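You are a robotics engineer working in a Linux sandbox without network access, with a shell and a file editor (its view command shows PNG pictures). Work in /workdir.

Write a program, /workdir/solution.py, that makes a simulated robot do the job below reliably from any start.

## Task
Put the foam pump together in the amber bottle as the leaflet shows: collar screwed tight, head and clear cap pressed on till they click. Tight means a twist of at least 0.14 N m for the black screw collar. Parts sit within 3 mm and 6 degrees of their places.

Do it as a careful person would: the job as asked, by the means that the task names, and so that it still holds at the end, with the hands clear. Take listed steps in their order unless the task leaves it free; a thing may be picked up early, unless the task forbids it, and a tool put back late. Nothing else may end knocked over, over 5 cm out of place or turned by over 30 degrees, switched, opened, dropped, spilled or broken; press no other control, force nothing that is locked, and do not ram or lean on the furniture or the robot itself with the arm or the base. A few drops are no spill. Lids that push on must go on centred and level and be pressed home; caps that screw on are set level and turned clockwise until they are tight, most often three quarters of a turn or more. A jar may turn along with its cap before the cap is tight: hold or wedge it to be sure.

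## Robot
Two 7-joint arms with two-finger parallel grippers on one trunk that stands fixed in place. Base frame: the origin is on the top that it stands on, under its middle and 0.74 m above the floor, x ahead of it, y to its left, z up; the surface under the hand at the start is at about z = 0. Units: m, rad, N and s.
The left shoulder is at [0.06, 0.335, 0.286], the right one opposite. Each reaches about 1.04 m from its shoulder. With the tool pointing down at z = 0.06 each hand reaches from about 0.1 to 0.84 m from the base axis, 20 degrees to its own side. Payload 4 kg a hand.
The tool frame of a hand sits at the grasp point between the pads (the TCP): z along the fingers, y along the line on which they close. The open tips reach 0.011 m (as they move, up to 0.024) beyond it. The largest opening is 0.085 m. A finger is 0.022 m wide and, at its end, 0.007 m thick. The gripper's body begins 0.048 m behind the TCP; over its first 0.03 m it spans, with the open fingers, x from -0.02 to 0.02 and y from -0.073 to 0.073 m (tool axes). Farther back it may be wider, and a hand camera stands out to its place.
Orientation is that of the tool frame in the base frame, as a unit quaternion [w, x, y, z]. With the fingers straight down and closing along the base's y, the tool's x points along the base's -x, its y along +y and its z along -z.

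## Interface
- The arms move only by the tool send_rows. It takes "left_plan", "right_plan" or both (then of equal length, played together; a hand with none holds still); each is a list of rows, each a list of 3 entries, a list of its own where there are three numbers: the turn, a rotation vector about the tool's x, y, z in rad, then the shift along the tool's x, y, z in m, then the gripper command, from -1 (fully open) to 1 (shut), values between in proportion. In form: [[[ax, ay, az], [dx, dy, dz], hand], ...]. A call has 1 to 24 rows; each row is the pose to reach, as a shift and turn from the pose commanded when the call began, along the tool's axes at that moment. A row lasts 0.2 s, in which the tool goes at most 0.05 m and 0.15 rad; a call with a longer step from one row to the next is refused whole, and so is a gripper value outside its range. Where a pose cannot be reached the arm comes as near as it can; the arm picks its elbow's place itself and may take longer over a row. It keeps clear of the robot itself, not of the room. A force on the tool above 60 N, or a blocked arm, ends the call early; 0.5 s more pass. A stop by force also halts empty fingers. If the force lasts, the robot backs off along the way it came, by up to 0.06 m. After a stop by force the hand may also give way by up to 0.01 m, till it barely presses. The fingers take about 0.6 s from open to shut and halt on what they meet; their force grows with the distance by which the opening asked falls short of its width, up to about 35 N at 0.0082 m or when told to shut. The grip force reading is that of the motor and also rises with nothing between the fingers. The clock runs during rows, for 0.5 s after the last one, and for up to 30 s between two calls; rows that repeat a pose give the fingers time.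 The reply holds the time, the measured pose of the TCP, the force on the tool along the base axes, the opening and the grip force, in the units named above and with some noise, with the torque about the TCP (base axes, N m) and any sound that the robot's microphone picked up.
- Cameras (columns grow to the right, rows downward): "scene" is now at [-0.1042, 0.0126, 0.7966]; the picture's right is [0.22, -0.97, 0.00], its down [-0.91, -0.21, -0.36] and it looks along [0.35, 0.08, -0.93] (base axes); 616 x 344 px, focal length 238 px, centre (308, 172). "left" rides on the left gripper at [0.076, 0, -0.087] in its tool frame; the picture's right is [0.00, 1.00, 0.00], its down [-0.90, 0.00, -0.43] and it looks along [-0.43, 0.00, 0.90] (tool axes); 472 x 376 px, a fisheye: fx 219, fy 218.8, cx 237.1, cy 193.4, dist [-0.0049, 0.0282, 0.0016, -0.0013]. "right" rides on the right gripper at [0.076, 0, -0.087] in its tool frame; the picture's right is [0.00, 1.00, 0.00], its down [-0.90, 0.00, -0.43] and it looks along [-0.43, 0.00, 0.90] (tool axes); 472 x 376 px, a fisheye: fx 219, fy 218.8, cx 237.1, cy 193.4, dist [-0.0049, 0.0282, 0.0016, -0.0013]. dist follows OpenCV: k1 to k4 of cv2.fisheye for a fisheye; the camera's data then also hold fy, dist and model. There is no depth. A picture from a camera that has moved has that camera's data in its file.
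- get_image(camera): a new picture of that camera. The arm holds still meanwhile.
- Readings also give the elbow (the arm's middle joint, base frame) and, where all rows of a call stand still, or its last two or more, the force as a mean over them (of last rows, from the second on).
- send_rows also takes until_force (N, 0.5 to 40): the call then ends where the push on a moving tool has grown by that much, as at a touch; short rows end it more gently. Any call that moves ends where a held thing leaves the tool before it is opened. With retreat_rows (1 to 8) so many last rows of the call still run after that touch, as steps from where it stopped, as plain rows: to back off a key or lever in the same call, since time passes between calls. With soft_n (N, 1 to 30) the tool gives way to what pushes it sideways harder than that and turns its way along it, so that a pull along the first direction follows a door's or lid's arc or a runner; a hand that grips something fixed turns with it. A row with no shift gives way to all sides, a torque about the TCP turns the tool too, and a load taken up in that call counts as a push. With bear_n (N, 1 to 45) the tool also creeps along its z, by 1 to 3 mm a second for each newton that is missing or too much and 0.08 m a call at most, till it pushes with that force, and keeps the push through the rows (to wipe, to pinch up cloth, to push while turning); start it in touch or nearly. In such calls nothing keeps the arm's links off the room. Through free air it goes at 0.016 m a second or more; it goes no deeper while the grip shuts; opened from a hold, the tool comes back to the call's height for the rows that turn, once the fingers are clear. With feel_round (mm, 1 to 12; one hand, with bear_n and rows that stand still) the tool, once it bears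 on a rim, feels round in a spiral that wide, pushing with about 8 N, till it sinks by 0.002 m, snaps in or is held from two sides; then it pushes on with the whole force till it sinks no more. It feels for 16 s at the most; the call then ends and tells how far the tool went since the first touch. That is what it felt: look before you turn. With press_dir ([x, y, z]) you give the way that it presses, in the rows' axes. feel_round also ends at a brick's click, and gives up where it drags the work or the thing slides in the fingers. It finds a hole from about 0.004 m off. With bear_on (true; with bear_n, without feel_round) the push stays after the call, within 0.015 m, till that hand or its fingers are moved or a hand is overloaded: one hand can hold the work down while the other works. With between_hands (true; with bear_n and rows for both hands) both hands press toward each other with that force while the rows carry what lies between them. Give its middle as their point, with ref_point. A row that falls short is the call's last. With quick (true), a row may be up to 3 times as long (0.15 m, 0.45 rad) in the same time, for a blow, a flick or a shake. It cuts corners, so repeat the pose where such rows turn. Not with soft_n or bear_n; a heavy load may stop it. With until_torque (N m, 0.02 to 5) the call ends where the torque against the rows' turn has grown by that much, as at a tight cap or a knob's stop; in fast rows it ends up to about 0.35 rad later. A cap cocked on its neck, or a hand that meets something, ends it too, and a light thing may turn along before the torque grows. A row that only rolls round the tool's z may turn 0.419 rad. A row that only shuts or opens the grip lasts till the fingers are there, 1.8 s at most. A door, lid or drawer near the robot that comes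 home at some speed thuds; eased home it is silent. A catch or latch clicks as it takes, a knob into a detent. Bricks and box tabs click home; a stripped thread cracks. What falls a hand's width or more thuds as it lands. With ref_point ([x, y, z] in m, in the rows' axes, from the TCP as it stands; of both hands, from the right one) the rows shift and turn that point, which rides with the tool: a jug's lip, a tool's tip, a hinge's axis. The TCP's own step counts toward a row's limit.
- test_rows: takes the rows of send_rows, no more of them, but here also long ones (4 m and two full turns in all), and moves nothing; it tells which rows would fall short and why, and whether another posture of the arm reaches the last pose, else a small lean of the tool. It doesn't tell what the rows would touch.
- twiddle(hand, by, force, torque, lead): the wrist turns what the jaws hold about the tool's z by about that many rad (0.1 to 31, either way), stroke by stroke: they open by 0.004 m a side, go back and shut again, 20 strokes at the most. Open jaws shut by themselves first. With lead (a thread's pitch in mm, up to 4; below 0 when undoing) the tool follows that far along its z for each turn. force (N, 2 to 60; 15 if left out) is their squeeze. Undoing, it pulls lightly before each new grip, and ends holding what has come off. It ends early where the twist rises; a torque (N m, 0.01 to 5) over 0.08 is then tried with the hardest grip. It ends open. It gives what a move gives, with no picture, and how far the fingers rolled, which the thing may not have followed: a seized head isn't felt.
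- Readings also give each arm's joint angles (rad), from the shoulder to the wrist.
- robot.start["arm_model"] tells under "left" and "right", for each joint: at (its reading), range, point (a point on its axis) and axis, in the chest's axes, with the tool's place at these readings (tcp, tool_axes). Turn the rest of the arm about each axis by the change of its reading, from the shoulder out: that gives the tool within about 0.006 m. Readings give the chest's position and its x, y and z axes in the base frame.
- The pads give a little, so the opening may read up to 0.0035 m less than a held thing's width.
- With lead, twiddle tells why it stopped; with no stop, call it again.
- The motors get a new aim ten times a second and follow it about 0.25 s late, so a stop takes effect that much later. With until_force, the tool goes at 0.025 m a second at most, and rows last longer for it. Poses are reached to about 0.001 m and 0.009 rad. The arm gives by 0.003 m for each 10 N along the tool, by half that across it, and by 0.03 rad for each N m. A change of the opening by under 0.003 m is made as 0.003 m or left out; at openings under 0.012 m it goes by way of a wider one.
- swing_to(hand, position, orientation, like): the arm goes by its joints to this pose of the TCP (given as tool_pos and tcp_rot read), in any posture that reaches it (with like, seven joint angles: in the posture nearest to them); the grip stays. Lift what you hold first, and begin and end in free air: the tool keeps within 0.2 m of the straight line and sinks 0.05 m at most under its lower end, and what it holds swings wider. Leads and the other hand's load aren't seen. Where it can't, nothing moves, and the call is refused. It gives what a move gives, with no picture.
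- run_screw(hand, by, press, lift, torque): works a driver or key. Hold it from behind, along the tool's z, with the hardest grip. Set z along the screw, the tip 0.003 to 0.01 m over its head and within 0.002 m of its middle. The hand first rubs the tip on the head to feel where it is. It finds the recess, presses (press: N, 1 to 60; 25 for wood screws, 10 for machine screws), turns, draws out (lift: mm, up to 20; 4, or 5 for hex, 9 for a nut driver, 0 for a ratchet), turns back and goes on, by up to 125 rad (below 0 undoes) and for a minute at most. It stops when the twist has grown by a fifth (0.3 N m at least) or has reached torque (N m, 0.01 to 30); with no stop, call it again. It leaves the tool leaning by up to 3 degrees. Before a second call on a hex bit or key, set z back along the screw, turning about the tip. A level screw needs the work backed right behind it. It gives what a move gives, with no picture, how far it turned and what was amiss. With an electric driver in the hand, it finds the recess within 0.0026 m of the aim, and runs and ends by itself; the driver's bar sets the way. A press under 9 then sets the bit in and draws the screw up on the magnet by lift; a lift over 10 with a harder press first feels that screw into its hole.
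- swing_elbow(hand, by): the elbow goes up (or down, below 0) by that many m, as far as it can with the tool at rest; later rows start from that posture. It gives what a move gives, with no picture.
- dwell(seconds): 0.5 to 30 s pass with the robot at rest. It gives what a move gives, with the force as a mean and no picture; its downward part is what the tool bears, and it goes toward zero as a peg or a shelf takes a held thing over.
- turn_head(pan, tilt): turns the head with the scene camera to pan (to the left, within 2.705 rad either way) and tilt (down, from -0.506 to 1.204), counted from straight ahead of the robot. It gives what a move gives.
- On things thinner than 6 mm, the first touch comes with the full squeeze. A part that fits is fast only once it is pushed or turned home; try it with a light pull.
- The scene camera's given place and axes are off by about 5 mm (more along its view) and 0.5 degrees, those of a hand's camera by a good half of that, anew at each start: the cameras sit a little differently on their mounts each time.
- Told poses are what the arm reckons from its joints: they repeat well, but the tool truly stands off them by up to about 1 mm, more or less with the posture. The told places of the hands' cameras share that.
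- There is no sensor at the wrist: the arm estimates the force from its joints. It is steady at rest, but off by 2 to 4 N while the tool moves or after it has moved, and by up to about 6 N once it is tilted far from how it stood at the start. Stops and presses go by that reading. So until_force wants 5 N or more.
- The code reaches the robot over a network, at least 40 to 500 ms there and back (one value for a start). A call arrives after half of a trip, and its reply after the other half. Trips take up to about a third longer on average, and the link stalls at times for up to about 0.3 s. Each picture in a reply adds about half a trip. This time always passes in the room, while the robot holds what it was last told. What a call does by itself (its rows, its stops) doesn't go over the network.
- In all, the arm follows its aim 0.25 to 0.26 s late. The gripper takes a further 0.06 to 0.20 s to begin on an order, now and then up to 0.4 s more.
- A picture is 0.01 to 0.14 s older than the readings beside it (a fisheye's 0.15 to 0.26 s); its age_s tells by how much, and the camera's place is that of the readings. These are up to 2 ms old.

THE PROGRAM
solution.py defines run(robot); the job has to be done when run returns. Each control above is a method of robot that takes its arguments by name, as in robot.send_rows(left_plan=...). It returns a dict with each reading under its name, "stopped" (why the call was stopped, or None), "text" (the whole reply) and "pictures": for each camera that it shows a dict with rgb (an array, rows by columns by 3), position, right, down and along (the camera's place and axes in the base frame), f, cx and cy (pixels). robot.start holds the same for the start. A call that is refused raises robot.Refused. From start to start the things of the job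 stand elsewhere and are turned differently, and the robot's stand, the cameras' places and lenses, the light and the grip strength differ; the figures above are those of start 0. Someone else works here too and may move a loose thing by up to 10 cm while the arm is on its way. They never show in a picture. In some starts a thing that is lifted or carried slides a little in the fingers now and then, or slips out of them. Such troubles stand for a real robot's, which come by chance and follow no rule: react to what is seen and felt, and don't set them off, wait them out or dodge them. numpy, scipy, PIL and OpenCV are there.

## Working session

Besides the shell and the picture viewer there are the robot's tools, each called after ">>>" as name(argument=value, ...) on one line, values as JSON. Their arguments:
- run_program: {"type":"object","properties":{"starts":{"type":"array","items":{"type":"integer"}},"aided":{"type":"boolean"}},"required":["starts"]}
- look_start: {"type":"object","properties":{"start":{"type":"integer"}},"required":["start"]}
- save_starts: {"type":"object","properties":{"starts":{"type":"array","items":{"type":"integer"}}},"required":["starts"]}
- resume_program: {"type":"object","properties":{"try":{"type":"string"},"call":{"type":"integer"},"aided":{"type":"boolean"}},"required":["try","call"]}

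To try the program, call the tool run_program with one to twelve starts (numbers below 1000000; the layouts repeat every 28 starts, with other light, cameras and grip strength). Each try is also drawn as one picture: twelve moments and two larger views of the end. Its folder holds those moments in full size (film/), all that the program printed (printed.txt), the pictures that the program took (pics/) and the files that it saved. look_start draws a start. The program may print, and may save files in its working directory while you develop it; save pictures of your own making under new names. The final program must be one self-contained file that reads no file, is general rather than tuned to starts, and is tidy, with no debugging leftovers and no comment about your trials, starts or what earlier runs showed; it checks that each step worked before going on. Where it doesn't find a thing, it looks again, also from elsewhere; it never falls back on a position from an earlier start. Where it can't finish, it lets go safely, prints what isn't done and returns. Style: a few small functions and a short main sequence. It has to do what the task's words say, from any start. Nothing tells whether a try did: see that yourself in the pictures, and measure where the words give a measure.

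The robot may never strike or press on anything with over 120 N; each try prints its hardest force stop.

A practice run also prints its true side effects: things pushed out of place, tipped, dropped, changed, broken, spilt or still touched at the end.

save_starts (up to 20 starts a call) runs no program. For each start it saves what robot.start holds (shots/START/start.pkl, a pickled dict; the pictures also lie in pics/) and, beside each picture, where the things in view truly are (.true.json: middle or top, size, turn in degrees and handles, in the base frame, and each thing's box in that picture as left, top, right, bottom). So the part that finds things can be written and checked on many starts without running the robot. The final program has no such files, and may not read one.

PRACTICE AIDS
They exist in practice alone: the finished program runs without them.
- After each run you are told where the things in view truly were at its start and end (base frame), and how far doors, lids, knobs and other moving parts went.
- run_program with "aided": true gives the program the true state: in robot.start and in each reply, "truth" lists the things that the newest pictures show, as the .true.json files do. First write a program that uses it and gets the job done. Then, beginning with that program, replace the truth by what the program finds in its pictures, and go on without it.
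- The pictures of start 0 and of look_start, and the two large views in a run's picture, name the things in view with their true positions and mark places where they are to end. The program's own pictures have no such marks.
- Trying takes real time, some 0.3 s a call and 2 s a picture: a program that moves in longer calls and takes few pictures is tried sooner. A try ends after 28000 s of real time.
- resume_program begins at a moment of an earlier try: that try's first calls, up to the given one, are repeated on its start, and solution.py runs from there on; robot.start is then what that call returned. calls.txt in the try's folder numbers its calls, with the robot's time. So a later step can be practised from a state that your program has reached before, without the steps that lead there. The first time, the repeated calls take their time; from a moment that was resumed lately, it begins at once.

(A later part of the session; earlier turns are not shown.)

```bash
cd /workdir && cat src/a_geom.py src/b_arm.py src/c_parts.py
```

```text
"""Put the foam pump together in the amber bottle.

Every part is found in the pictures by fitting its shape, taken with a grasp that both its present
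place and the bottle allow, felt into its seat and checked there before the next one is fetched.
"""
import itertools
from contextlib import suppress
from dataclasses import dataclass, replace

import cv2
import numpy as np
from scipy.spatial.distance import cdist
from scipy.spatial.transform import Rotation

MM = 0.001
X, Y, Z = np.eye(3)
TOOL_DOWN = np.diag([-1.0, 1, -1, 1])
inv, norm = np.linalg.inv, np.linalg.norm
random = np.random.default_rng(0)


class Trouble(Exception):
    """A step did not go as planned."""


def require(condition, complaint):
    if not condition:
        raise Trouble(complaint)


# ---------------------------------------------------------------- poses and solids

def unit(v):
    return v / norm(v, axis=-1, keepdims=True)


def around(count):
    return np.arange(count) * 2 * np.pi / count


def heading(angle):
    return np.stack([np.cos(angle), np.sin(angle), 0 * angle], -1)


def pose(position=(0, 0, 0), axes=np.eye(3)):
    out = np.zeros(np.broadcast_shapes(np.shape(position)[:-1], np.shape(axes)[:-2]) + (4, 4))
    out[..., :3, :3], out[..., :3, 3], out[..., 3, 3] = axes, position, 1
    return out


def spin(axis, angle):
    cross, angle = np.cross(np.eye(3), axis), np.asarray(angle, float)[..., None, None]
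    return np.eye(3) + np.sin(angle) * cross + (1 - np.cos(angle)) * (cross @ cross)


def turn(axis, angle):
    return pose(axes=spin(axis, angle))


def lifted(frame, height):
    return pose(np.multiply.outer(height, Z)) @ frame


def carry(frame, points):
    """Points, or balls (x, y, z, radius), taken out of a frame or of a stack of frames."""
    xyz = points[:, :3] @ np.swapaxes(frame[..., :3, :3], -1, -2) + frame[..., None, :3, 3]
    return np.concatenate([xyz, np.broadcast_to(points[:, 3:], xyz.shape[:-1] + (points.shape[1] - 3,))], -1)


def rod(start, end, radius):
    along = np.subtract(end, start, dtype=float)
    side = unit(np.cross(along, X if abs(along[0]) < 0.9 * norm(along) else Y))
    axes = np.column_stack([np.cross(side, unit(along)), side, unit(along)])
    return pose(start + along / 2, axes), np.array([radius, np.inf, norm(along) / 2])


def block(frame, size):
    return frame, np.array(size) / 2


def lathed(*sections, at=(0, 0)):
    """Rods on one upright axis from (bottom, top, diameter) in millimetres."""
    return [rod(MM * np.r_[at, low], MM * np.r_[at, high], MM * width / 2) for low, high, width in sections]


def moved(frame, solids):
    return [(frame @ own, half) for own, half in solids]


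def distance(points, solids):
    """Signed distance from each point to the nearest of the solids."""
    flat, best = np.ascontiguousarray(points.reshape(-1, 3).T), np.ones(points.shape[:-1]).ravel()
    for frame, half in solids:
        x, y, z = np.abs(frame[:3, :3].T @ flat - (frame[:3, 3] @ frame[:3, :3])[:, None])
        x, y, z = (np.sqrt(x * x + y * y) - half[0], -1.0, z - half[2]) if np.isinf(half[1]) else (x - half[0], y - half[1], z - half[2])
        outside = np.sqrt(np.maximum(x, 0) ** 2 + np.maximum(y, 0) ** 2 + np.maximum(z, 0) ** 2)
        best = np.minimum(best, np.where(outside > 0, outside, np.maximum(np.maximum(x, y), z)))
    return best.reshape(points.shape[:-1])


def first_hit(origin, rays, solids):
    """How far each ray runs before it meets one of the solids."""
    best = np.full(len(rays), 9.0)
    for frame, half in solids:
        start, way = (origin - frame[:3, 3]) @ frame[:3, :3], rays @ frame[:3, :3] + 1e-9
        middle, spread = -start / way, np.abs(half / way)
        if np.isinf(half[1]):
            across = (way[:, :2] ** 2).sum(1, keepdims=True)
            middle[:, :2] = -way[:, :2] @ start[:2, None] / across
            square = middle[:, :1] ** 2 - (start[:2] @ start[:2] - half[0] ** 2) / across
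            spread[:, :2] = np.sign(square) * np.sqrt(np.abs(square))
        near, far = (middle - spread).max(1), (middle + spread).min(1)
        best = np.where((near < far) & (near > 0), np.minimum(best, near), best)
    return best


def gap(balls, solids):
    return (distance(balls[..., :3], solids) - balls[..., 3]).min(-1)


def apart(balls, others):
    a, b = balls[..., :3], others[..., :3]
    square = (a * a).sum(-1)[..., None] + (b * b).sum(-1)[..., None, :] - 2 * a @ np.swapaxes(b, -1, -2)
    return (np.sqrt(np.abs(square)) - balls[..., 3:] - others[..., None, :, 3]).min((-1, -2))


def nearby(solids, point, reach):
    return [solid for solid in solids if distance(point, [solid]) < reach]


def balls_of(solids):
    """A chain of balls along each rod, wide enough to cover it."""
    chains = [carry(frame, np.array([[0, 0, z, half[0]] for z in np.linspace(-half[2], half[2], 2 + int(half[2] / 0.01))]))
              for frame, half in solids]
    return np.vstack(chains + [np.zeros((0, 4))])


# ---------------------------------------------------------------- the robot

OPEN = 0.085
CAMERA_PLACE = np.array([0.076, 0, -0.087])
JOINT_WEIGHTS = np.array([1, 1.3, 1, 1, 0.7, 0.8, 0.3])
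TABLE = [block(pose([0, 0, -0.5]), [4, 4, 1])]
MAST = [rod([0, 0, 0], [0, 0, 0.09], 0.052), block(pose([-0.018, 0, 0.095]), [0.182, 0.056, 0.022]),
        rod([-0.02, 0, 0.1], [-0.16, 0, 0.75], 0.028), rod([-0.12, 0, 0.66], [-0.12, 0, 0.95], 0.13)]
ARM_BASES = [rod([0.06, y, 0], [0.06, y, 0.24], 0.05) for y in (-0.335, 0.335)]


def tip_reach(width):
    """How far the finger tips stand beyond the tool point at this opening."""
    return np.sqrt(0.057 ** 2 - (width / 2 - 0.005) ** 2) - 0.0325


def hand_balls(width):
    tip, face, share = tip_reach(width), width / 2, width / OPEN
    root, knuckle = np.array([face + 0.021, tip - 0.052]), np.array([0.051 + 0.012 * share, -0.068 - 0.02 * share])
    side = [(x, face + 0.007, tip - z, 0.007) for x in (-0.005, 0.005) for z in (0.012, 0.022, 0.032)]
    side += [(x, face + 0.0035, tip - 0.0035, 0.004) for x in (-0.008, 0.008)]
    side += [(x, face + 0.012, tip - 0.045, 0.012) for x in (-0.006, 0.006)]
    side += [(x, *(root + s * (knuckle - root)), 0.013) for x in (-0.007, 0.007) for s in (0, 0.5, 1)]
    side += [(0, 0.02, -0.069, 0.021), (0, 0.012, -0.098, 0.032), (0.058, 0.026, -0.158, 0.027)]
    body = [(0, 0, -z, 0.041) for z in (0.12, 0.16, 0.2)] + [(0.082, 0, -0.103, 0.022), (-0.042, 0, -0.107, 0.025)]
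    return np.vstack([side, np.multiply(side, [1, -1, 1, 1]), body])


def hand_points(width):
    """The hand's balls together with the sharp borders of its pads."""
    tip, face = tip_reach(width), width / 2
    pad = [(x, face + y, tip, 0) for x in np.linspace(-0.011, 0.011, 5) for y in (0, 0.007)]
    pad += [(x, face, tip - z, 0) for x in (-0.011, 0.011) for z in np.linspace(0.004, 0.028, 7)]
    return np.vstack([hand_balls(width), pad, np.multiply(pad, [1, -1, 1, 1])])


class Chain:
    """Kinematics of one arm, for many postures at once."""

    def __init__(self, start, side):
        model = start["arm_model"][side]
        frame, self.points, self.axes = pose(start["chest position"]), [], []
        for point, axis, angle in zip(np.array(model["point"]), unit(np.array(model["axis"])), model["at"]):
            self.points.append(carry(frame, point[None])[0])
            self.axes.append(frame[:3, :3] @ axis)
            frame = frame @ pose(point) @ turn(axis, -angle) @ pose(-point)
        self.tool = frame @ pose(model["tcp"], Rotation.from_matrix(np.transpose(model["tool_axes"])).as_matrix())
        self.low, self.high = np.transpose(model["range"])

    def forward(self, q):
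        """Tool poses, joint places and joint axes."""
        axes, origin, joints, pivots = np.eye(3)[None], np.zeros((len(q), 3)), [], []
        for point, axis, angle in zip(self.points, self.axes, q.T):
            joints.append(axes @ point + origin)
            axes = axes @ spin(axis, angle)
            pivots.append(axes @ axis)
            origin = joints[-1] - axes @ point
        return pose(origin, axes) @ self.tool, np.stack(joints, 1), np.stack(pivots, 1)

    def follow(self, q, target):
        """Bring each posture to the tool pose; also tell which of them get there."""
        for _ in range(5):
            tool, joints, pivots = self.forward(q)
            twist = Rotation.from_matrix(target[:3, :3] @ np.swapaxes(tool[:, :3, :3], 1, 2)).as_rotvec()
            miss = np.hstack([target[:3, 3] - tool[:, :3, 3], 0.3 * twist])
            if np.abs(miss).max() < 1e-4:
                break
            rates = np.concatenate([np.cross(pivots, tool[:, None, :3, 3] - joints), 0.3 * pivots], 2)
            step = rates @ np.linalg.solve(np.swapaxes(rates, 1, 2) @ rates + 1e-5 * np.eye(6), miss[..., None])
            q = q + np.clip(step[..., 0], -0.4, 0.4)
        return q, norm(miss, axis=1) < 5e-4

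    def slack(self, q):
        return np.minimum(q - self.low, self.high - q).min(-1)

    def within(self, q):
        return np.clip(q, self.low + 0.2, self.high - 0.2)

    def postures(self, target):
        """Postures that put the tool at the pose, with the elbow swung out in steps."""
        shoulder = self.points[1]
        upper, fore, hand = np.diff([shoulder[2], self.points[3][2], self.points[5][2], self.tool[2, 3]])
        wrist = target[:3, 3] - hand * target[:3, 2] - shoulder
        cosine = (wrist @ wrist - upper ** 2 - fore ** 2) / (2 * upper * fore)
        if not -0.86 < cosine < 0.99:
            return np.zeros((0, 7))
        bend, line = np.arccos(cosine), unit(wrist)
        lean = np.arctan2(fore * np.sin(bend), upper + fore * cosine)
        hinge = spin(line, np.linspace(-1.35, 1.35, 13)) @ unit(np.cross(Z, line))
        along = np.cos(lean) * line + np.sin(lean) * np.cross(line, hinge)
        first = np.stack([np.cross(hinge, along), hinge, along], 2)
        last = np.swapaxes(first @ spin(Y, bend), 1, 2) @ target[:3, :3] @ self.tool[:3, :3].T
        ends = [(e, e * [1, -1, 1] + [np.pi, 0, np.pi]) for e in map(euler_angles, (first, last))]
        q = np.vstack([np.column_stack([a, np.full(len(a), bend), b]) for a, b in itertools.product(*ends)])
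        q, there = self.follow(q * np.sign(np.sum(self.axes, 1)), target)
        q = (q + np.pi) % (2 * np.pi) - np.pi
        return q[there & (self.slack(q) > 0.12)]


def euler_angles(axes):
    """Turns about z, y and z that give these axes."""
    return np.column_stack([np.arctan2(axes[:, 1, 2], axes[:, 0, 2]), np.arccos(np.clip(axes[:, 2, 2], -1, 1)),
                            np.arctan2(axes[:, 2, 1], -axes[:, 2, 0])])


def link_balls(tool, joints):
    """Balls along the upper arm (the first ten, from the shoulder on), the forearm and the wrist."""
    links = [(joints[:, 1], joints[:, 3], np.linspace(0, 1, 10)), (joints[:, 3], joints[:, 5], np.linspace(0.14, 1, 7)),
             (joints[:, 5], tool[:, :3, 3], (0.12, 0.24))]
    centres = np.stack([a + s * (b - a) for a, b, steps in links for s in steps], 1)
    radii = MM * np.array([60, 52, 49, 48, 48, 48, 48, 50, 54, 60, 51, 47, 44, 43, 44, 48, 51, 47, 43])
    return np.dstack([centres, np.broadcast_to(radii, centres.shape[:2])])


def route(chain, start, goal, clearance, margin, rounds=60):
    """Postures to pass between two postures, from two random trees that grow until they meet."""
    ends = np.array([start, goal])
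    room = clearance(ends) - 0.002

    def free_share(a, b, count):
        q = np.linspace(a, b, count + 1)[1:].reshape(-1, 7)
        need = np.minimum(margin, (room + 0.03 * norm(q[:, None, :6] - ends[:, :6], axis=2)).min(1))
        return np.cumprod((clearance(q) >= need).reshape(count, -1), 0).mean(0)

    def joined(a, b):
        return all(free_share(a, b, 1 + int(np.abs(b - a).max() / step))[0] == 1 for step in (0.3, 0.04))

    trees, tried = [[[start]], [[goal]]], np.zeros((1, 1))
    for _ in range(rounds):
        tips = [np.array([path[-1] for path in tree]) for tree in trees]
        tried = np.pad(tried, [(0, len(own) - size) for own, size in zip(tips, tried.shape)])
        spans = cdist(*(own * JOINT_WEIGHTS for own in tips)) + tried
        for i, j in zip(*np.unravel_index(np.argsort(spans, None)[:6], spans.shape)):
            tried[i] += 0.1
            tried[:, j] += 0.1
            if joined(tips[0][i], tips[1][j]):
                path, short = trees[0][i] + trees[1][j][::-1], [0]
                while short[-1] < len(path) - 1:
                    short.append(next(k for k in range(len(path) - 1, 0, -1) if k == short[-1] + 1 or joined(path[short[-1]], path[k])))
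                return [path[k] for k in short[1:]]
        for tree, own, others in zip(trees, tips, tips[::-1]):
            aims = np.vstack([random.choice(own, 12), random.choice(others, 12)]) + 0.8 * random.standard_normal((24, 7))
            nearest = cdist(aims * JOINT_WEIGHTS, own * JOINT_WEIGHTS).argmin(1)
            steps = 0.7 * unit(chain.within(aims) - own[nearest])
            shares = free_share(own[nearest], chain.within(own[nearest] + steps), 10)
            tree += [tree[i] + [own[i] + share * (chain.within(own[i] + step) - own[i])]
                     for i, step, share in zip(nearest, steps, shares) if share > 0.25]
    return None


class Arm:
    """One arm: its readings, the pose it was last told and its basic moves."""

    def __init__(self, robot, side):
        self.robot, self.side, self.chain = robot, side, Chain(robot.start, side)
        self.part, self.grasp, self.opening, self.clicks = None, None, OPEN, 0
        self.read(robot.start)

    def read(self, reply, aim=None):
        self.q = np.array(reply[self.side + "_joint angles"])
        axes = Rotation.from_quat(np.roll(reply[self.side + "_tcp_rot"], -1)).as_matrix()
        self.tool = pose(reply[self.side + "_tool_pos"], axes)
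        self.width, self.force = reply[self.side + "_grip_width"], np.array(reply[self.side + "_contact_force"])
        self.aim = self.tool if aim is None else aim
        self.reply, self.clicks = reply, self.clicks + ("snap" in str(reply.get("heard")))

    def holding(self):
        return self.width > self.opening + 0.0012

    def balls(self, loaded=True):
        tool, joints, _ = self.chain.forward(self.q[None])
        return np.vstack([link_balls(tool, joints)[0], carry(self.tool, self.hand(loaded))])

    def hand(self, loaded=True):
        load = moved(inv(self.grasp.tool), self.part.solids) if self.part and loaded else []
        return np.vstack([hand_balls(self.width), balls_of(load)])

    def clearance(self, q, solids, other, hand):
        """Least distance in each posture to the things and to the robot itself; a sagging elbow counts as lack of room."""
        tool, joints, _ = self.chain.forward(q)
        links, hands = link_balls(tool, joints), carry(tool, hand)
        outer = np.concatenate([links[:, 10:], hands], 1)
        line = unit(joints[:, 5] - joints[:, 1])
        upright = (unit(np.cross(line, joints[:, 3] - joints[:, 1])) * unit(np.cross(line, Z))).sum(1)
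        robot = [gap(links[:, 2:], MAST), gap(outer, ARM_BASES), apart(outer[:, 5:], links[:, :4]) - 0.02,
                 apart(np.concatenate([links, hands], 1), other) - 0.005]
        return np.min([np.min(robot, 0) - 0.012, gap(links[:, 2:], solids), gap(hands, solids + MAST),
                       0.3 * (upright - 0.15), 0.7 - tool[:, 2, 3]], 0)

    def swing(self, q, halvings=3):
        """Go by the joints, in halves where the tool would stray far from the straight line; tell whether that worked."""
        tools = self.chain.forward(np.linspace(self.q, q, 15))[0]
        line = tools[:, :3, 3]
        if norm(line - np.linspace(line[0], line[-1], 15), axis=1).max() < 0.1 and line[:, 2].min() > line[[0, -1], 2].min() - 0.03:
            quaternion = np.roll(Rotation.from_matrix(tools[-1, :3, :3]).as_quat(), 1)
            with suppress(self.robot.Refused):
                reply = self.robot.swing_to(hand=self.side, position=line[-1].tolist(), orientation=quaternion.tolist(), like=q.tolist())
                self.read(reply, None if reply["stopped"] else tools[-1])
                require(not reply["stopped"], f"the {self.side} arm was stopped: {reply['stopped']}")
                return np.abs(self.q - q).max() < 0.15
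        return halvings > 0 and self.swing((self.q + q) / 2, halvings - 1) and self.swing(q, halvings - 1)

    def move(self, target, step=0.02, touch=None):
        """Go straight to a pose; with touch, only until the push has grown by so much. Tell whether it got there."""
        start, change = self.aim, inv(self.aim) @ target
        twist, way = Rotation.from_matrix(change[:3, :3]).as_rotvec(), change[:3, 3]
        count = int(np.clip(max(norm(way) / step, norm(twist) / 0.1) + 1, 1, 24))
        grip = float(np.clip(1 - 2 * self.opening / OPEN, -1, 1))
        rows = [[(twist * s).tolist(), (way * s).tolist(), grip] for s in np.arange(1, count + 1) / count]
        reply = self.robot.send_rows(**{self.side + "_plan": rows}, **({"until_force": touch} if touch else {}))
        self.read(reply, target)
        if reply["stopped"]:
            share = np.clip((inv(start) @ self.tool)[:3, 3] @ way / (way @ way + 1e-12), 0, 1)
            self.aim = start @ pose(share * way, Rotation.from_rotvec(share * twist).as_matrix())
        if norm(self.aim[:3, 3] - self.tool[:3, 3]) > 0.0035 + norm(self.force) / 1500:
            self.aim = self.tool
        return self.aim is target

    def grip(self, opening):
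        self.opening = float(np.clip(opening, 0, OPEN))
        self.move(self.aim)


# ---------------------------------------------------------------- the things of the job

@dataclass(frozen=True)
class Band:
    """A stretch of a part's axis that may be gripped, and the width there; a ring's wall lies off the axis."""
    low: float
    high: float
    width: float
    off: float = 0.0


@dataclass(eq=False)
class Thing:
    """Shape and handling data; a thing's frame is at its foot, with z up as it sits in the bottle."""
    name: str
    colour: str
    solids: list
    holes: list = ()          # mouths of its bores, which show as edges
    bands: tuple = ()
    seat: float = 0.0         # height of its foot when it rests in its place
    proud: float = 0.0        # how far above its seat it stands before it is screwed or pressed home
    drop: float = 0.0         # how far above its seat it may be let go
    rest: float = 90.0        # tilt of its axis in degrees when it lies on its side

    def __post_init__(self):
        sizes = [np.where(np.isinf(half), half[0], half) for _, half in self.solids]
        self.height, self.size = top_of(self.solids), np.max(sizes)
        self.middle = np.average([frame[:3, 3] for frame, _ in self.solids], 0, np.prod(sizes, 1))
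        self.skin = np.vstack([carry(frame, heading(around(16)) * half[0] + z * Z) for frame, half in self.solids if np.isinf(half[1])
                               for z in np.linspace(-half[2], half[2], 2 + int(half[2] / 0.005))] + [np.zeros((0, 3))])


def top_of(solids):
    return max(frame[2, 3] + half[2] for frame, half in solids if frame[2, 2] > 0.5)


def bands(*rows):
    return tuple(Band(*MM * np.array(row)) for row in rows)


def mouths(*rows, at=(0, 0)):
    return lathed(*[(height - 0.01, height + 0.01, width) for height, width in rows], at=at)


SPOUT = block(pose([0.0095, 0, 0.0243]), [0.018, 0.01, 0.008])
BOTTLE = Thing("amber bottle", "amber", lathed((0, 85, 55.5), (96.5, 113, 40)), [], bands((15, 80, 56)))
SEAL = Thing("neck seal", "red", lathed((0, 6, 34), (6, 9, 40)), mouths((9, 28.5)), bands((7, 10, 10, 14.6)), 0.107, drop=0.002)
BARREL = Thing("pump barrel", "white", lathed((0, 54, 5.5), (54, 80.5, 16), (80.5, 118, 28), (106, 109.3, 39)), mouths((118, 23)),
               bands((106, 109.5, 39), (109.5, 118, 28.5), (88, 106, 28)), 0.010, drop=0.012, rest=81)
SPRING = Thing("pump spring", "glitter", lathed((0, 52, 10)), [], bands((20, 52, 10)), 0.066, drop=0.022)
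PISTON = Thing("teal piston", "teal", lathed((0, 13, 22), (13, 52, 12.8)), mouths((52, 10.5)), bands((14, 52, 13.5)), 0.108, rest=96)
COLLAR = Thing("black screw collar", "black", lathed((0, 27.5, 47.3), (27.5, 32, 43), (32, 37, 22)), mouths((37, 14.3)), bands((4, 27, 47)), 0.101, proud=0.0065)
GAUZE = Thing("yellow gauze insert", "yellow", lathed((0, 20, 9)), mouths((0, 6.2), (20, 6.2)), bands((0, 20, 9)), 0.150, drop=0.003)
HEAD = Thing("white pump head", "white", lathed((0, 14, 20.7), (14, 30, 24)) + [SPOUT], mouths((0, 15)), bands((14, 30, 24), (0, 14, 20.5)), 0.146, proud=0.005)
CAP = Thing("clear dust cap", "clear", lathed((0, 53, 47)), [], bands((20, 53, 47)), 0.1295, proud=0.001)
SHOULDER = lathed((85, 96.5, 50))
PARTS = [SEAL, BARREL, SPRING, PISTON, COLLAR, GAUZE, HEAD, CAP]

STATIONS = {SEAL: (-105, -40, 21), SPRING: (-35, -40, 9), GAUZE: (35, -40, 21), HEAD: (105, -40, 9),
            PISTON: (-105, 40, 9), COLLAR: (-35, 40, 9), CAP: (35, 40, 9), BARREL: (105, 40, 13)}
PEGS = {SEAL: [(9, 21, 32), (21, 26.5, 25)], SPRING: [(9, 27, 22)], GAUZE: [(9, 27, 19.5)], HEAD: [(9, 18, 11.5)],
        PISTON: [(9, 17, 8)], COLLAR: [(9, 17, 25)], CAP: [(9, 16, 35.5)], BARREL: [(9, 93, 32)]}
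BOARD = Thing("pump drying board", "wood", [block(pose([0, 0, 0.0045]), [0.28, 0.15, 0.009])]
              + [solid for part, peg in PEGS.items() for solid in lathed(*peg, at=STATIONS[part][:2])])
LEAFLET = Thing("leaflet", "paper", [block(pose([0, -0.095, 0]) @ turn(X, -0.51) @ pose([0, 0.001, 0.152]), [0.421, 0.002, 0.304])])
EASEL = LEAFLET.solids + [block(pose([0, 0.03, 0.06]), [0.42, 0.13, 0.12]), block(pose([0, 0.04, 0.1]), [0.42, 0.075, 0.2])]
TOP = Thing("table", "table", [block(pose([0, 0, -0.02]), [0.8, 1.22, 0.04])])
PADS = Thing("open finger pads", "mixed", [block(pose([0, side * y, -0.008]), [0.0217, thick, 0.037])
                                           for side in (-1, 1) for y, thick in ((0.04325, 0.0015), (0.0465, 0.005))])

# Ranges of red over green, blue over green and brightness, as logarithms and counted from the table's.
COLOURS = {"table": [(-0.02, 0.02), (-0.03, 0.03), (-0.6, 0.4)], "wood": [(0.13, 0.21), (-0.35, -0.17), (-0.6, 0.35)],
           "paper": [(0.06, 0.13), (-0.1, -0.03), (0.05, 0.7)], "white": [(0.055, 0.1), (-0.08, -0.02), (-0.3, 0.7)],
           "amber": [(0.27, 0.6), (-0.6, -0.05), (-1.2, -0.2)], "red": [(0.5, 1.2), (-0.5, -0.1), (-0.8, 0.4)],
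           "teal": [(-1.0, -0.15), (-0.2, 0.1), (-1.3, 0.2)], "black": [(-0.05, 0.2), (-0.2, 0.1), (-3, -0.7)],
           "yellow": [(0.12, 0.45), (-1.5, -0.42), (-1.0, 0.6)], "clear": [(-0.07, -0.025), (0.045, 0.12), (-0.6, 0.5)]}


def lowest(part, axes):
    """Height of a part's lowest point over its frame's origin when it is turned like that."""
    ups = [(axes @ frame[:3, 2:], half) for frame, half in part.solids]
    return np.min([up[..., 2, 1] - np.abs(up[..., 2, 0]) * half[2] - np.sqrt(np.abs(1 - up[..., 2, 0] ** 2)) * half[0] for up, half in ups], 0)


def lying(part):
    """A part's pose when it rests on its side at the origin with its top toward x."""
    frame = turn(Y, np.radians(part.rest))
    return pose(-frame[:3, 2] * part.height / 2 * [1, 1, 0] - lowest(part, (frame @ turn(Z, np.pi / 2))[:3, :3]) * Z) @ frame
```

```bash
cd /workdir && cat src/d_vision.py src/e_plan.py
```

```text
# ---------------------------------------------------------------- seeing

BLURS = (3.0, 1.2, 0.0)


def blurred(image, sigma):
    return cv2.GaussianBlur(np.float32(image), (0, 0), sigma) if sigma else np.float32(image)


def sample(image, pixels):
    return cv2.remap(image, pixels, None, cv2.INTER_LINEAR)


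def edge_maps(rgb):
    """Edges as (cos, sin) of twice their direction, strong and faint ones alike, at each of the blurs."""
    smooth = blurred(rgb, 0.7)
    dx, dy = cv2.Scharr(smooth, -1, 1, 0), cv2.Scharr(smooth, -1, 0, 1)
    power = (dx * dx + dy * dy).sum(2)
    scale = cv2.dilate(power, np.ones((5, 5))) + 5 * np.median(power[power > 0])
    edges = np.dstack([(dx * dx - dy * dy).sum(2), 2 * (dx * dy).sum(2)]) / scale[..., None]
    return {blur: blurred(edges, blur) * np.float32(np.hypot(1, blur)) for blur in BLURS}


class View:
    """One picture with its camera, its colours as against the table's, its edges and how far the robot lets it see."""

    def __init__(self, picture, balls, error=np.eye(4)):
        axes = Rotation.from_matrix(np.column_stack([picture[key] for key in ("right", "down", "along")])).as_matrix()
        self.frame, self.lens = pose(picture["position"], axes) @ error, picture.get("dist")
        self.focal, self.centre = np.array([picture["f"], picture.get("fy", picture["f"])]), np.array([picture["cx"], picture["cy"]]) - 0.5
        tone = np.log(np.float32(picture["rgb"]) + 12)
        self.edges, self.glitter = edge_maps(picture["rgb"]), np.clip(cv2.cornerMinEigenVal(tone.mean(2), 5) / 0.015, 0, 1)
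        flat = (np.dstack(np.meshgrid(np.arange(0, tone.shape[1], 2), np.arange(0, tone.shape[0], 2))) + 0.01 - self.centre) / self.focal
        angles = np.linspace(0, 1.5, 300)
        angle = np.interp(norm(flat, axis=-1, keepdims=True), self.bent(angles), angles)
        self.rays = np.dstack([unit(flat) * np.sin(angle), np.cos(angle)])
        self.free = np.where(angle[..., 0] < 1.02, np.float32(9), 0)
        for ball in carry(inv(self.frame), balls):
            along, square = self.rays @ ball[:3], ball[:3] @ ball[:3] - ball[3] ** 2
            hit = along > np.sqrt(square) if square > 0 else along > 9
            self.free[hit] = np.minimum(self.free[hit], along[hit] - ball[3] / 2)
        red, green, blue = cv2.split(blurred(tone, 0.7))
        hues = np.dstack([red - green, blue - green, (red + green + blue) / 3])
        ground = np.stack(np.meshgrid(np.arange(0, 0.5, 0.01), np.arange(-0.5, 0.5, 0.01), [0]), -1).reshape(-1, 3)
        ground = ground[self.sees(ground, self.free)]
        tints = sample(blurred(hues, 2), self.pixels(ground)[None])[0] if len(ground) else hues[0]
        self.hues = hues - np.median(tints[np.argsort(tints[:, 0] - tints[:, 1] - 0.05 * tints[:, 2])[:1 + len(tints) // 3]], 0)

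    @property
    def eye(self):
        return self.frame[:3, 3]

    def within(self, frame):
        """This view with its camera counted from another frame."""
        self.frame = inv(frame) @ self.frame
        return self

    def bent(self, angle):
        return np.tan(np.minimum(angle, 1.5)) if self.lens is None else angle * np.polyval([*self.lens[::-1], 1], angle * angle)

    def pixels(self, points, frame=np.eye(4)):
        """Where the points of a frame, or of a stack of frames, fall in the picture."""
        local = carry(inv(self.frame) @ frame, points)
        across = np.hypot(local[..., 0], local[..., 1]) + 1e-9
        return np.float32(local[..., :2] * (self.bent(np.arctan2(across, local[..., 2])) / across)[..., None] * self.focal + self.centre)

    def depth(self, solids):
        """How far each ray runs free, at half the picture's size."""
        depth = self.free.copy()
        for frame, half in moved(inv(self.frame), solids):
            middle, size = frame[:3, 3], norm(np.where(np.isinf(half), 0, half))
            near = self.rays @ middle > np.sqrt(middle @ middle - size ** 2) if norm(middle) > size else depth > 0
            depth[near] = np.minimum(depth[near], first_hit(np.zeros(3), self.rays[near], [(frame, half)]))
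        return depth

    def sees(self, points, depth):
        column, row = np.int32(np.clip(self.pixels(points) / 2 + 1.5, 0, np.add(depth.shape[::-1], 1))).T
        return np.pad(depth, 1)[row, column] > norm(points - self.eye, axis=1) - 0.008

    def share(self, colour):
        """How much each pixel looks like a colour, from 0 to 1."""
        if colour not in COLOURS:
            return self.glitter if colour == "glitter" else np.full_like(self.glitter, 0.4)
        low, high = np.float32(COLOURS[colour]).T
        return np.exp(-np.square((self.hues - np.clip(self.hues, low, high)) / np.float32([0.02, 0.04, 0.15])).sum(2))


def edges_of(frame, half, eye, step):
    """Points along the rims and flanks of a rod or the edges of a block: place, tangent times length, inward direction."""
    spaced = [np.linspace(-1, 1, 2 * int(min(size, 1) / step) + 5)[1::2, None] for size in 2 * half]
    if np.isinf(half[1]):
        radial, local = heading(around(int(6.3 * half[0] / step) + 8)), (eye - frame[:3, 3]) @ frame[:3, :3]
        lines = [(half[0] * radial + end * half[2] * Z, 2 * np.pi * half[0] * np.cross(Z, radial)) for end in (-1, 1)]
        swing = np.arccos(min(1, half[0] / norm(local[:2])))
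        lines += [(half[0] * heading(np.arctan2(local[1], local[0]) + side * swing) + spaced[2] * half[2] * Z, 2 * half[2] * Z) for side in (-1, 1)]
    else:
        lines = [(np.roll([0, *corner], k) * half + spaced[k] * np.roll(X, k) * half, 2 * np.roll(X, k) * half)
                 for k in range(3) for corner in itertools.product((-1, 1), repeat=2)]
    points, tangents = np.vstack([line for line, _ in lines]), np.vstack([0 * line + way / len(line) for line, way in lines])
    return carry(frame, points), tangents @ frame[:3, :3].T, -points @ frame[:3, :3].T


class Match:
    """Rates poses of one thing by how well its outline meets the edges and colours of one view."""

    def __init__(self, thing, view, others, close=[]):
        """The other solids hide it roughly; close ones, which it may stand in, hide it exactly."""
        self.thing, self.view, self.others, self.close = thing, view, others, close
        self.depth = cv2.erode(view.depth(others), np.ones((3, 3)))
        share = view.share(thing.colour)
        if thing is CAP:      # it tints the table blue and makes wood look like the table
            covered = cv2.resize(np.float32(view.depth(others) < view.depth(TABLE)), share.shape[::-1])
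            share = np.maximum(share, covered * view.share("table"))
        self.shares = {blur: blurred(share, blur) for blur in BLURS}

    def against(self, ground):
        """The depths of only those rays that end on the ground."""
        bare = cv2.erode(np.uint8(self.view.depth(ground) < np.minimum(self.view.depth(self.others) + 0.001, 1.5)), np.ones((5, 5)))
        return self.depth * bare

    def outline(self, place, blur):
        """What is seen of the outline: points just inside and outside it, lengths in pixels, and which of it is outer border."""
        thing, eye = self.thing, carry(inv(place), self.view.eye[None])[0]
        pixel = norm(eye) / self.view.focal[0]
        step = max((2 + 1.5 * blur) * pixel, max(half[np.isfinite(half)].max() for _, half in thing.solids) / 25)
        pieces = [edges_of(frame, half, eye, step) for frame, half in [*thing.solids, *thing.holes]]
        points, tangents, inward = map(np.vstack, zip(*pieces))
        solid = np.arange(len(points)) < sum(len(piece[0]) for piece in pieces[:len(thing.solids)])
        span = norm(points - eye, axis=1)
        rays = (points - eye) / span[:, None]
        seen = first_hit(eye, rays, thing.solids + moved(inv(place), self.close)) > span - 0.0015
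        seen &= self.view.sees(carry(place, points), self.depth)
        normals = np.cross(tangents, rays) + 1e-12
        lengths = norm(normals, axis=1) / span * self.view.focal[0] * np.where(solid, 1, 0.5)
        normals = unit(normals) * (np.sign((normals * inward).sum(1)) * span * (1.5 + blur / 2) / self.view.focal[0])[:, None]
        inner, outer = (points + normals)[seen], (points - normals)[seen]
        return np.vstack([inner, outer]), lengths[seen], first_hit(eye, unit(outer - eye), thing.solids) > 8

    def rate(self, outline, places, blur):
        points, lengths, border = outline
        if not len(points):
            return np.zeros(len(places))
        inner, outer = np.split(self.view.pixels(points, places), 2, 1)
        dx, dy = np.moveaxis(inner - outer, -1, 0)
        cos, sin = np.moveaxis(sample(self.view.edges[blur], (inner + outer) / 2), -1, 0)
        edge = np.clip((cos * (dx * dx - dy * dy) + 2 * sin * dx * dy) / (dx * dx + dy * dy + 1e-9), -0.3, 1)
        colour = sample(self.shares[blur], inner) - 0.5 * sample(self.shares[blur], outer) - 0.25
        edgy, tinted = {SPRING: (0, 1), GAUZE: (1, 1)}.get(self.thing, (1, 1 if blur else 0.2))
        return (edgy * (edge - 0.15) + tinted * colour * border) @ lengths


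def climb(rate, spread, rounds=6, count=90):
    """The best-rated vector near zero, by drawing tries and narrowing in on the better ones; also what spread is left."""
    mean, shape = 0 * spread, np.diag(spread)
    for _ in range(rounds):
        draws = random.standard_normal((count // 2, len(shape))) @ shape
        draws = np.vstack([draws, -draws])
        best = draws[np.argsort(-rate(mean + draws))[:count // 9]]
        mean, shape = mean + best.mean(0), np.linalg.qr(np.vstack([0.45 * shape, 0.85 * best / np.sqrt(len(best))]), "r")
    return mean


def nudge(change, pivot=np.zeros(3)):
    """Rigid moves from shifts and turns about a point."""
    return pose(pivot + change[..., :3], Rotation.from_rotvec(change[..., 3:]).as_matrix()) @ pose(-pivot)


@dataclass
class Find:
    place: np.ndarray
    score: float              # grows with the length of outline that the pictures bear out
    length: float             # of the outline that should be seen, in pixels

    @property
    def quality(self):
        return self.score / (self.length + 20)


def fit(matches, place, spread, ground=[], blurs=BLURS, rounds=6):
    """Refine a pose that may be off by the given shifts and turns; with ground, the thing tends to come to rest on it."""
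    thing = matches[0].thing
    for stage, blur in enumerate(blurs):
        outlines, middle = [match.outline(place, blur) for match in matches], carry(place, thing.middle[None])[0]
        length, support = sum(outline[1].sum() for outline in outlines), nearby(ground, middle, 2 * thing.size + 0.04) * (thing in PARTS)

        def likeness(places):
            return sum(match.rate(outline, places, blur) for match, outline in zip(matches, outlines))

        def sunk(places):
            return np.maximum(0, -distance(carry(places, thing.skin), support).min(1)) if support else np.zeros(1)

        def rate(changes):
            places = nudge(changes, middle) @ place
            return likeness(places) - bool(support) * length * 30 / (1 + blur) * (changes[:, 2] + 3 * sunk(places))
        place = nudge(climb(rate, np.multiply(spread, 0.4 ** stage), rounds), middle) @ place
    return Find(place, (likeness(place[None]) - 100 * length * np.maximum(0, sunk(place[None]) - 0.004))[0], length)


def seeds(matches, centre, radius, ground):
    """Spots over which the views agree on the thing's colour against the bare ground."""
    thing = matches[0].thing
    steps = np.arange(-radius, radius, max(thing.size / 15, 0.003))
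    spots = np.stack(np.meshgrid(centre[0] + steps, centre[1] + steps, [0]), -1).reshape(-1, 3)
    votes, depths = np.zeros(len(spots)), [match.against(ground) if thing in PARTS else match.depth for match in matches]
    for height in (0.05, 0.06) if thing is CAP else (0.01, 0.02, 0.03) if thing in PARTS else [np.clip(thing.middle[2], 0, 0.05)]:
        points = spots + height * Z
        seen = [match.view.sees(points, depth) for match, depth in zip(matches, depths)]
        shares = [sample(match.shares[BLURS[1]], match.view.pixels(points).reshape(len(steps), -1, 2)).ravel() for match in matches]
        votes = np.maximum(votes, np.multiply(seen, shares).sum(0) / (np.sum(seen, 0) + 1))
    allowed = (distance(spots, ground) < 0.002) & (norm((spots - centre)[:, :2], axis=1) < radius)
    votes = allowed * blurred((votes * allowed).reshape(len(steps), -1), 0.5 * thing.size / (steps[1] - steps[0])).ravel()
    least = 0.25 * votes.max()
    while votes.max() > least:
        spot = spots[votes.argmax()]
        votes[norm(spots - spot, axis=1) < (max(1.7 * thing.size, 0.02) if thing in PARTS else thing.size)] = 0
        yield spot


def stances(thing, tumbled):
    """The ways a thing may stand or lie with its middle over the origin."""
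    if thing not in PARTS:
        ways = turn(Z, around(1 if thing.name == BOTTLE.name else 24))
    else:
        rolls = [turn(Z, roll) for roll in ((-1.2, 1.2) if thing is HEAD else (0,))]
        ways = [flip @ turn(Z, yaw) for flip in (np.eye(4), turn(X, np.pi))[:1 + tumbled] for yaw in around(8 if thing is HEAD else 1)]
        ways += [turn(Z, yaw) @ turn(Y, 0.28) for yaw in around(8) if thing in (SEAL, COLLAR, CAP)]
        ways += [turn(Z, yaw) @ lying(thing) @ roll for yaw in around(16) for roll in rolls if tumbled]
    return [pose(-carry(way, thing.middle[None])[0] * [1, 1, 0]) @ way for way in ways]


def settled(thing, place, ground):
    """The pose raised or lowered till the thing touches the table or the board."""
    skin = carry(place, thing.skin)
    floor = np.where(distance(skin * [1, 1, 0] + 0.005 * Z, ground) < 0, 0.009, 0)
    return lifted(place, np.max(floor - skin[:, 2])) if thing in PARTS else place


def rested(thing, place, ground):
    """A found pose put right: upright where it nearly is, and on the ground where it nearly touches it."""
    if abs(place[2, 2]) > 0.99:
        place = nudge(np.r_[0, 0, 0, np.cross(place[:3, 2], Z) * np.sign(place[2, 2])], middle_of(thing, place)) @ place
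    return settled(thing, place, ground) if abs(settled(thing, place, ground) - place).max() < 0.004 else place


def middle_of(thing, place):
    return carry(place, thing.middle[None])[0]


def freedom(thing, shift, angle):
    """How a thing at rest may be off: parts in any way, the others only along the table."""
    return [shift, shift, 0.4 * shift, angle, angle, angle] if thing in PARTS else [shift, shift, 0, 0, 0, angle * (thing.name != BOTTLE.name)]


def best_finds(finds, count):
    return sorted(finds, key=lambda find: -find.score)[:count]


def search(matches, centre, radius, ground, tumbled=True, count=5, blurs=BLURS):
    """The best find of a thing on the ground within a circle."""
    thing, rough = matches[0].thing, []
    reach, coarse = max(0.3 * thing.size, 0.005), BLURS[thing in PARTS]
    for spot in itertools.islice(seeds(matches, centre, radius, ground), count):
        near = sorted(matches, key=lambda match: norm(match.view.eye - spot) - match.view.sees(spot[None] + 0.02 * Z, match.depth)[0])[:3]
        rough += [fit(near, settled(thing, pose(spot) @ stance, ground), [reach, reach, 0, 0, 0, 0.12], blurs=(coarse, blurs[-1]), rounds=3)
                  for stance in stances(thing, tumbled)]
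    finds = best_finds([fit(matches, settled(thing, find.place, ground), freedom(thing, 0.6 * reach, 0.1), ground, (coarse, *blurs[1:]))
                        for find in best_finds(rough, 8)], 2) or [Find(np.eye(4), 0, 0)]
    if thing is HEAD:
        finds = best_finds([fit(matches, finds[0].place @ turn(Z, roll), freedom(thing, MM, 0.05), ground, BLURS[1:], 2) for roll in around(24)], 2)
    return best_finds([fit(matches, find.place, freedom(thing, 0.3 * reach, 0.05), ground, blurs[1:]) for find in finds], 1)[0]

# ---------------------------------------------------------------- planning grasps

@dataclass
class Grasp:
    tool: np.ndarray          # the tool's pose in the part's frame
    width: float
    opening: float
    cost: float


def holds(band, tilt):
    """Tool poses at this tilt from a part's axis that hold the band, and what each lacks of a perfect hold."""
    heights = [band.low + 0.0102] if band.off else np.arange(band.low - 0.006, band.high + 0.008, 0.002)
    backs = np.arange(0, 0.011, 0.002) * np.sign(np.sin(tilt)) if abs(np.sin(tilt)) > 0.1 else [0]
    tools = pose([(-back, band.off, height) for back in backs for height in heights])
    tools = tools @ turn(Y, -tilt) @ TOOL_DOWN @ pose([0, 0, 0.01 - tip_reach(band.width)])
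    x, _, z = np.moveaxis(carry(inv(tools), np.outer(np.linspace(band.low, band.high, 15), Z)), -1, 0)
    behind = tip_reach(band.width) - z
    inside = np.min([0.011 - np.abs(x), behind, 0.037 - behind], 0)
    depth, length = inside.max(-1), (inside > 0).mean(-1) * (band.high - band.low)
    lack = 2 * np.maximum(0, 1 - depth / 0.008) + np.maximum(0, 1 - length / 0.014)
    good = (depth > 0.0025) & (length > min(0.005, 0.8 * (band.high - band.low)))
    return tools[good], lack[good]


def release_height(part, width, tools, below, room=1.5 * MM):
    """How far above its seat the part has to be let go for the fingers to clear what is below."""
    fingers = np.vstack([hand_points(width), hand_points(width + 0.008)])
    heights = np.r_[np.arange(0, part.drop + MM / 2, MM), np.inf]
    clear = [gap(carry(lifted(tools, part.seat + h), fingers), below) > room - 2.5 * MM * (part is SEAL) for h in heights[:-1]]
    return heights[np.argmax(clear + [np.full(np.shape(clear[0]), True)], 0)]


def approach(tool):
    return pose(0.05 * unit(Z - tool[..., :3, 2])) @ tool


def best_grasp(part, band, place, options, costs, solids):
    """The cheapest of some like tool poses, if any fits, counting also how narrowly the hand gets there."""
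    own = [] if band.off else moved(place, part.solids)
    wider = [(frame, half) for frame, half in own if half[0] > band.width / 2 + MM or abs(frame[:3, 2] @ place[:3, 2]) < 0.5]
    tools, least = place @ options, (0.5 if band.off else 1.2) * MM
    shut = gap(carry(tools, hand_points(band.width)), solids + wider)
    order = np.argsort(costs + 100 * np.maximum(0, 0.005 - shut) + 100 * (shut < least))[:4]
    order, found = order[shut[order] > least], []
    for play in ((0.005,) if band.off else (0.009, 0.006, 0.004)) if len(order) else ():
        opening = band.width + 2 * play
        way = np.linspace(tools[order], approach(tools[order]), 5)
        room = np.minimum(gap(carry(way, hand_points(opening)), solids + own).min(0), shut[order])
        total = costs[order] + 100 * np.maximum(0, 0.005 - room) + 20 * np.maximum(0, 0.012 - room) + 40 * (0.009 - play)
        found += [Grasp(options[i], band.width, opening, cost) for i, cost, fits in zip(order, total, room > least) if fits]
        if room[0] > 0.005:
            break
    return sorted(found, key=lambda grasp: grasp.cost)[:1]


def grasps(part, place, solids, below=None):
    """Grasps of a part where it lies, cheapest first; with below, only such as can also put it into the bottle."""
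    solids = nearby(solids + MAST + ARM_BASES, place[:3, 3], 0.3)
    kinds, found, drops = [], [], {}
    for band in part.bands:
        for tilt in [0] if band.off else np.radians(np.arange(-165, 181, 15)):
            tools, lack = holds(band, tilt)
            for azimuth in np.arctan2(place[2, 1], place[2, 0]) + around(24) if len(tools) else []:
                up = (place @ turn(Z, azimuth) @ tools[0])[2, :3]
                if up[2] < 0.01 and abs(up[1]) < 0.4:
                    awkward = 0.8 * (1 + up[2]) + 0.25 * abs(tilt) + 1.5 * max(0, -up[0]) + 2 * abs(up[1])
                    kinds.append((band, tilt, turn(Z, azimuth) @ tools, lack + awkward))
    for band, tilt, options, costs in sorted(kinds, key=lambda kind: kind[3].min()):
        found.sort(key=lambda grasp: -grasp.cost)
        while found and found[-1].cost < costs.min() + 0.3:
            yield found.pop()
        if (band, tilt) not in drops:
            drops[band, tilt] = 0 if below is None else release_height(part, band.width, options, below)
        costs = costs + 30 * drops[band, tilt]
        if costs.min() < np.inf:
            found += best_grasp(part, band, place, options[costs < np.inf], costs[costs < np.inf], solids)
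    yield from sorted(found, key=lambda grasp: grasp.cost)
```

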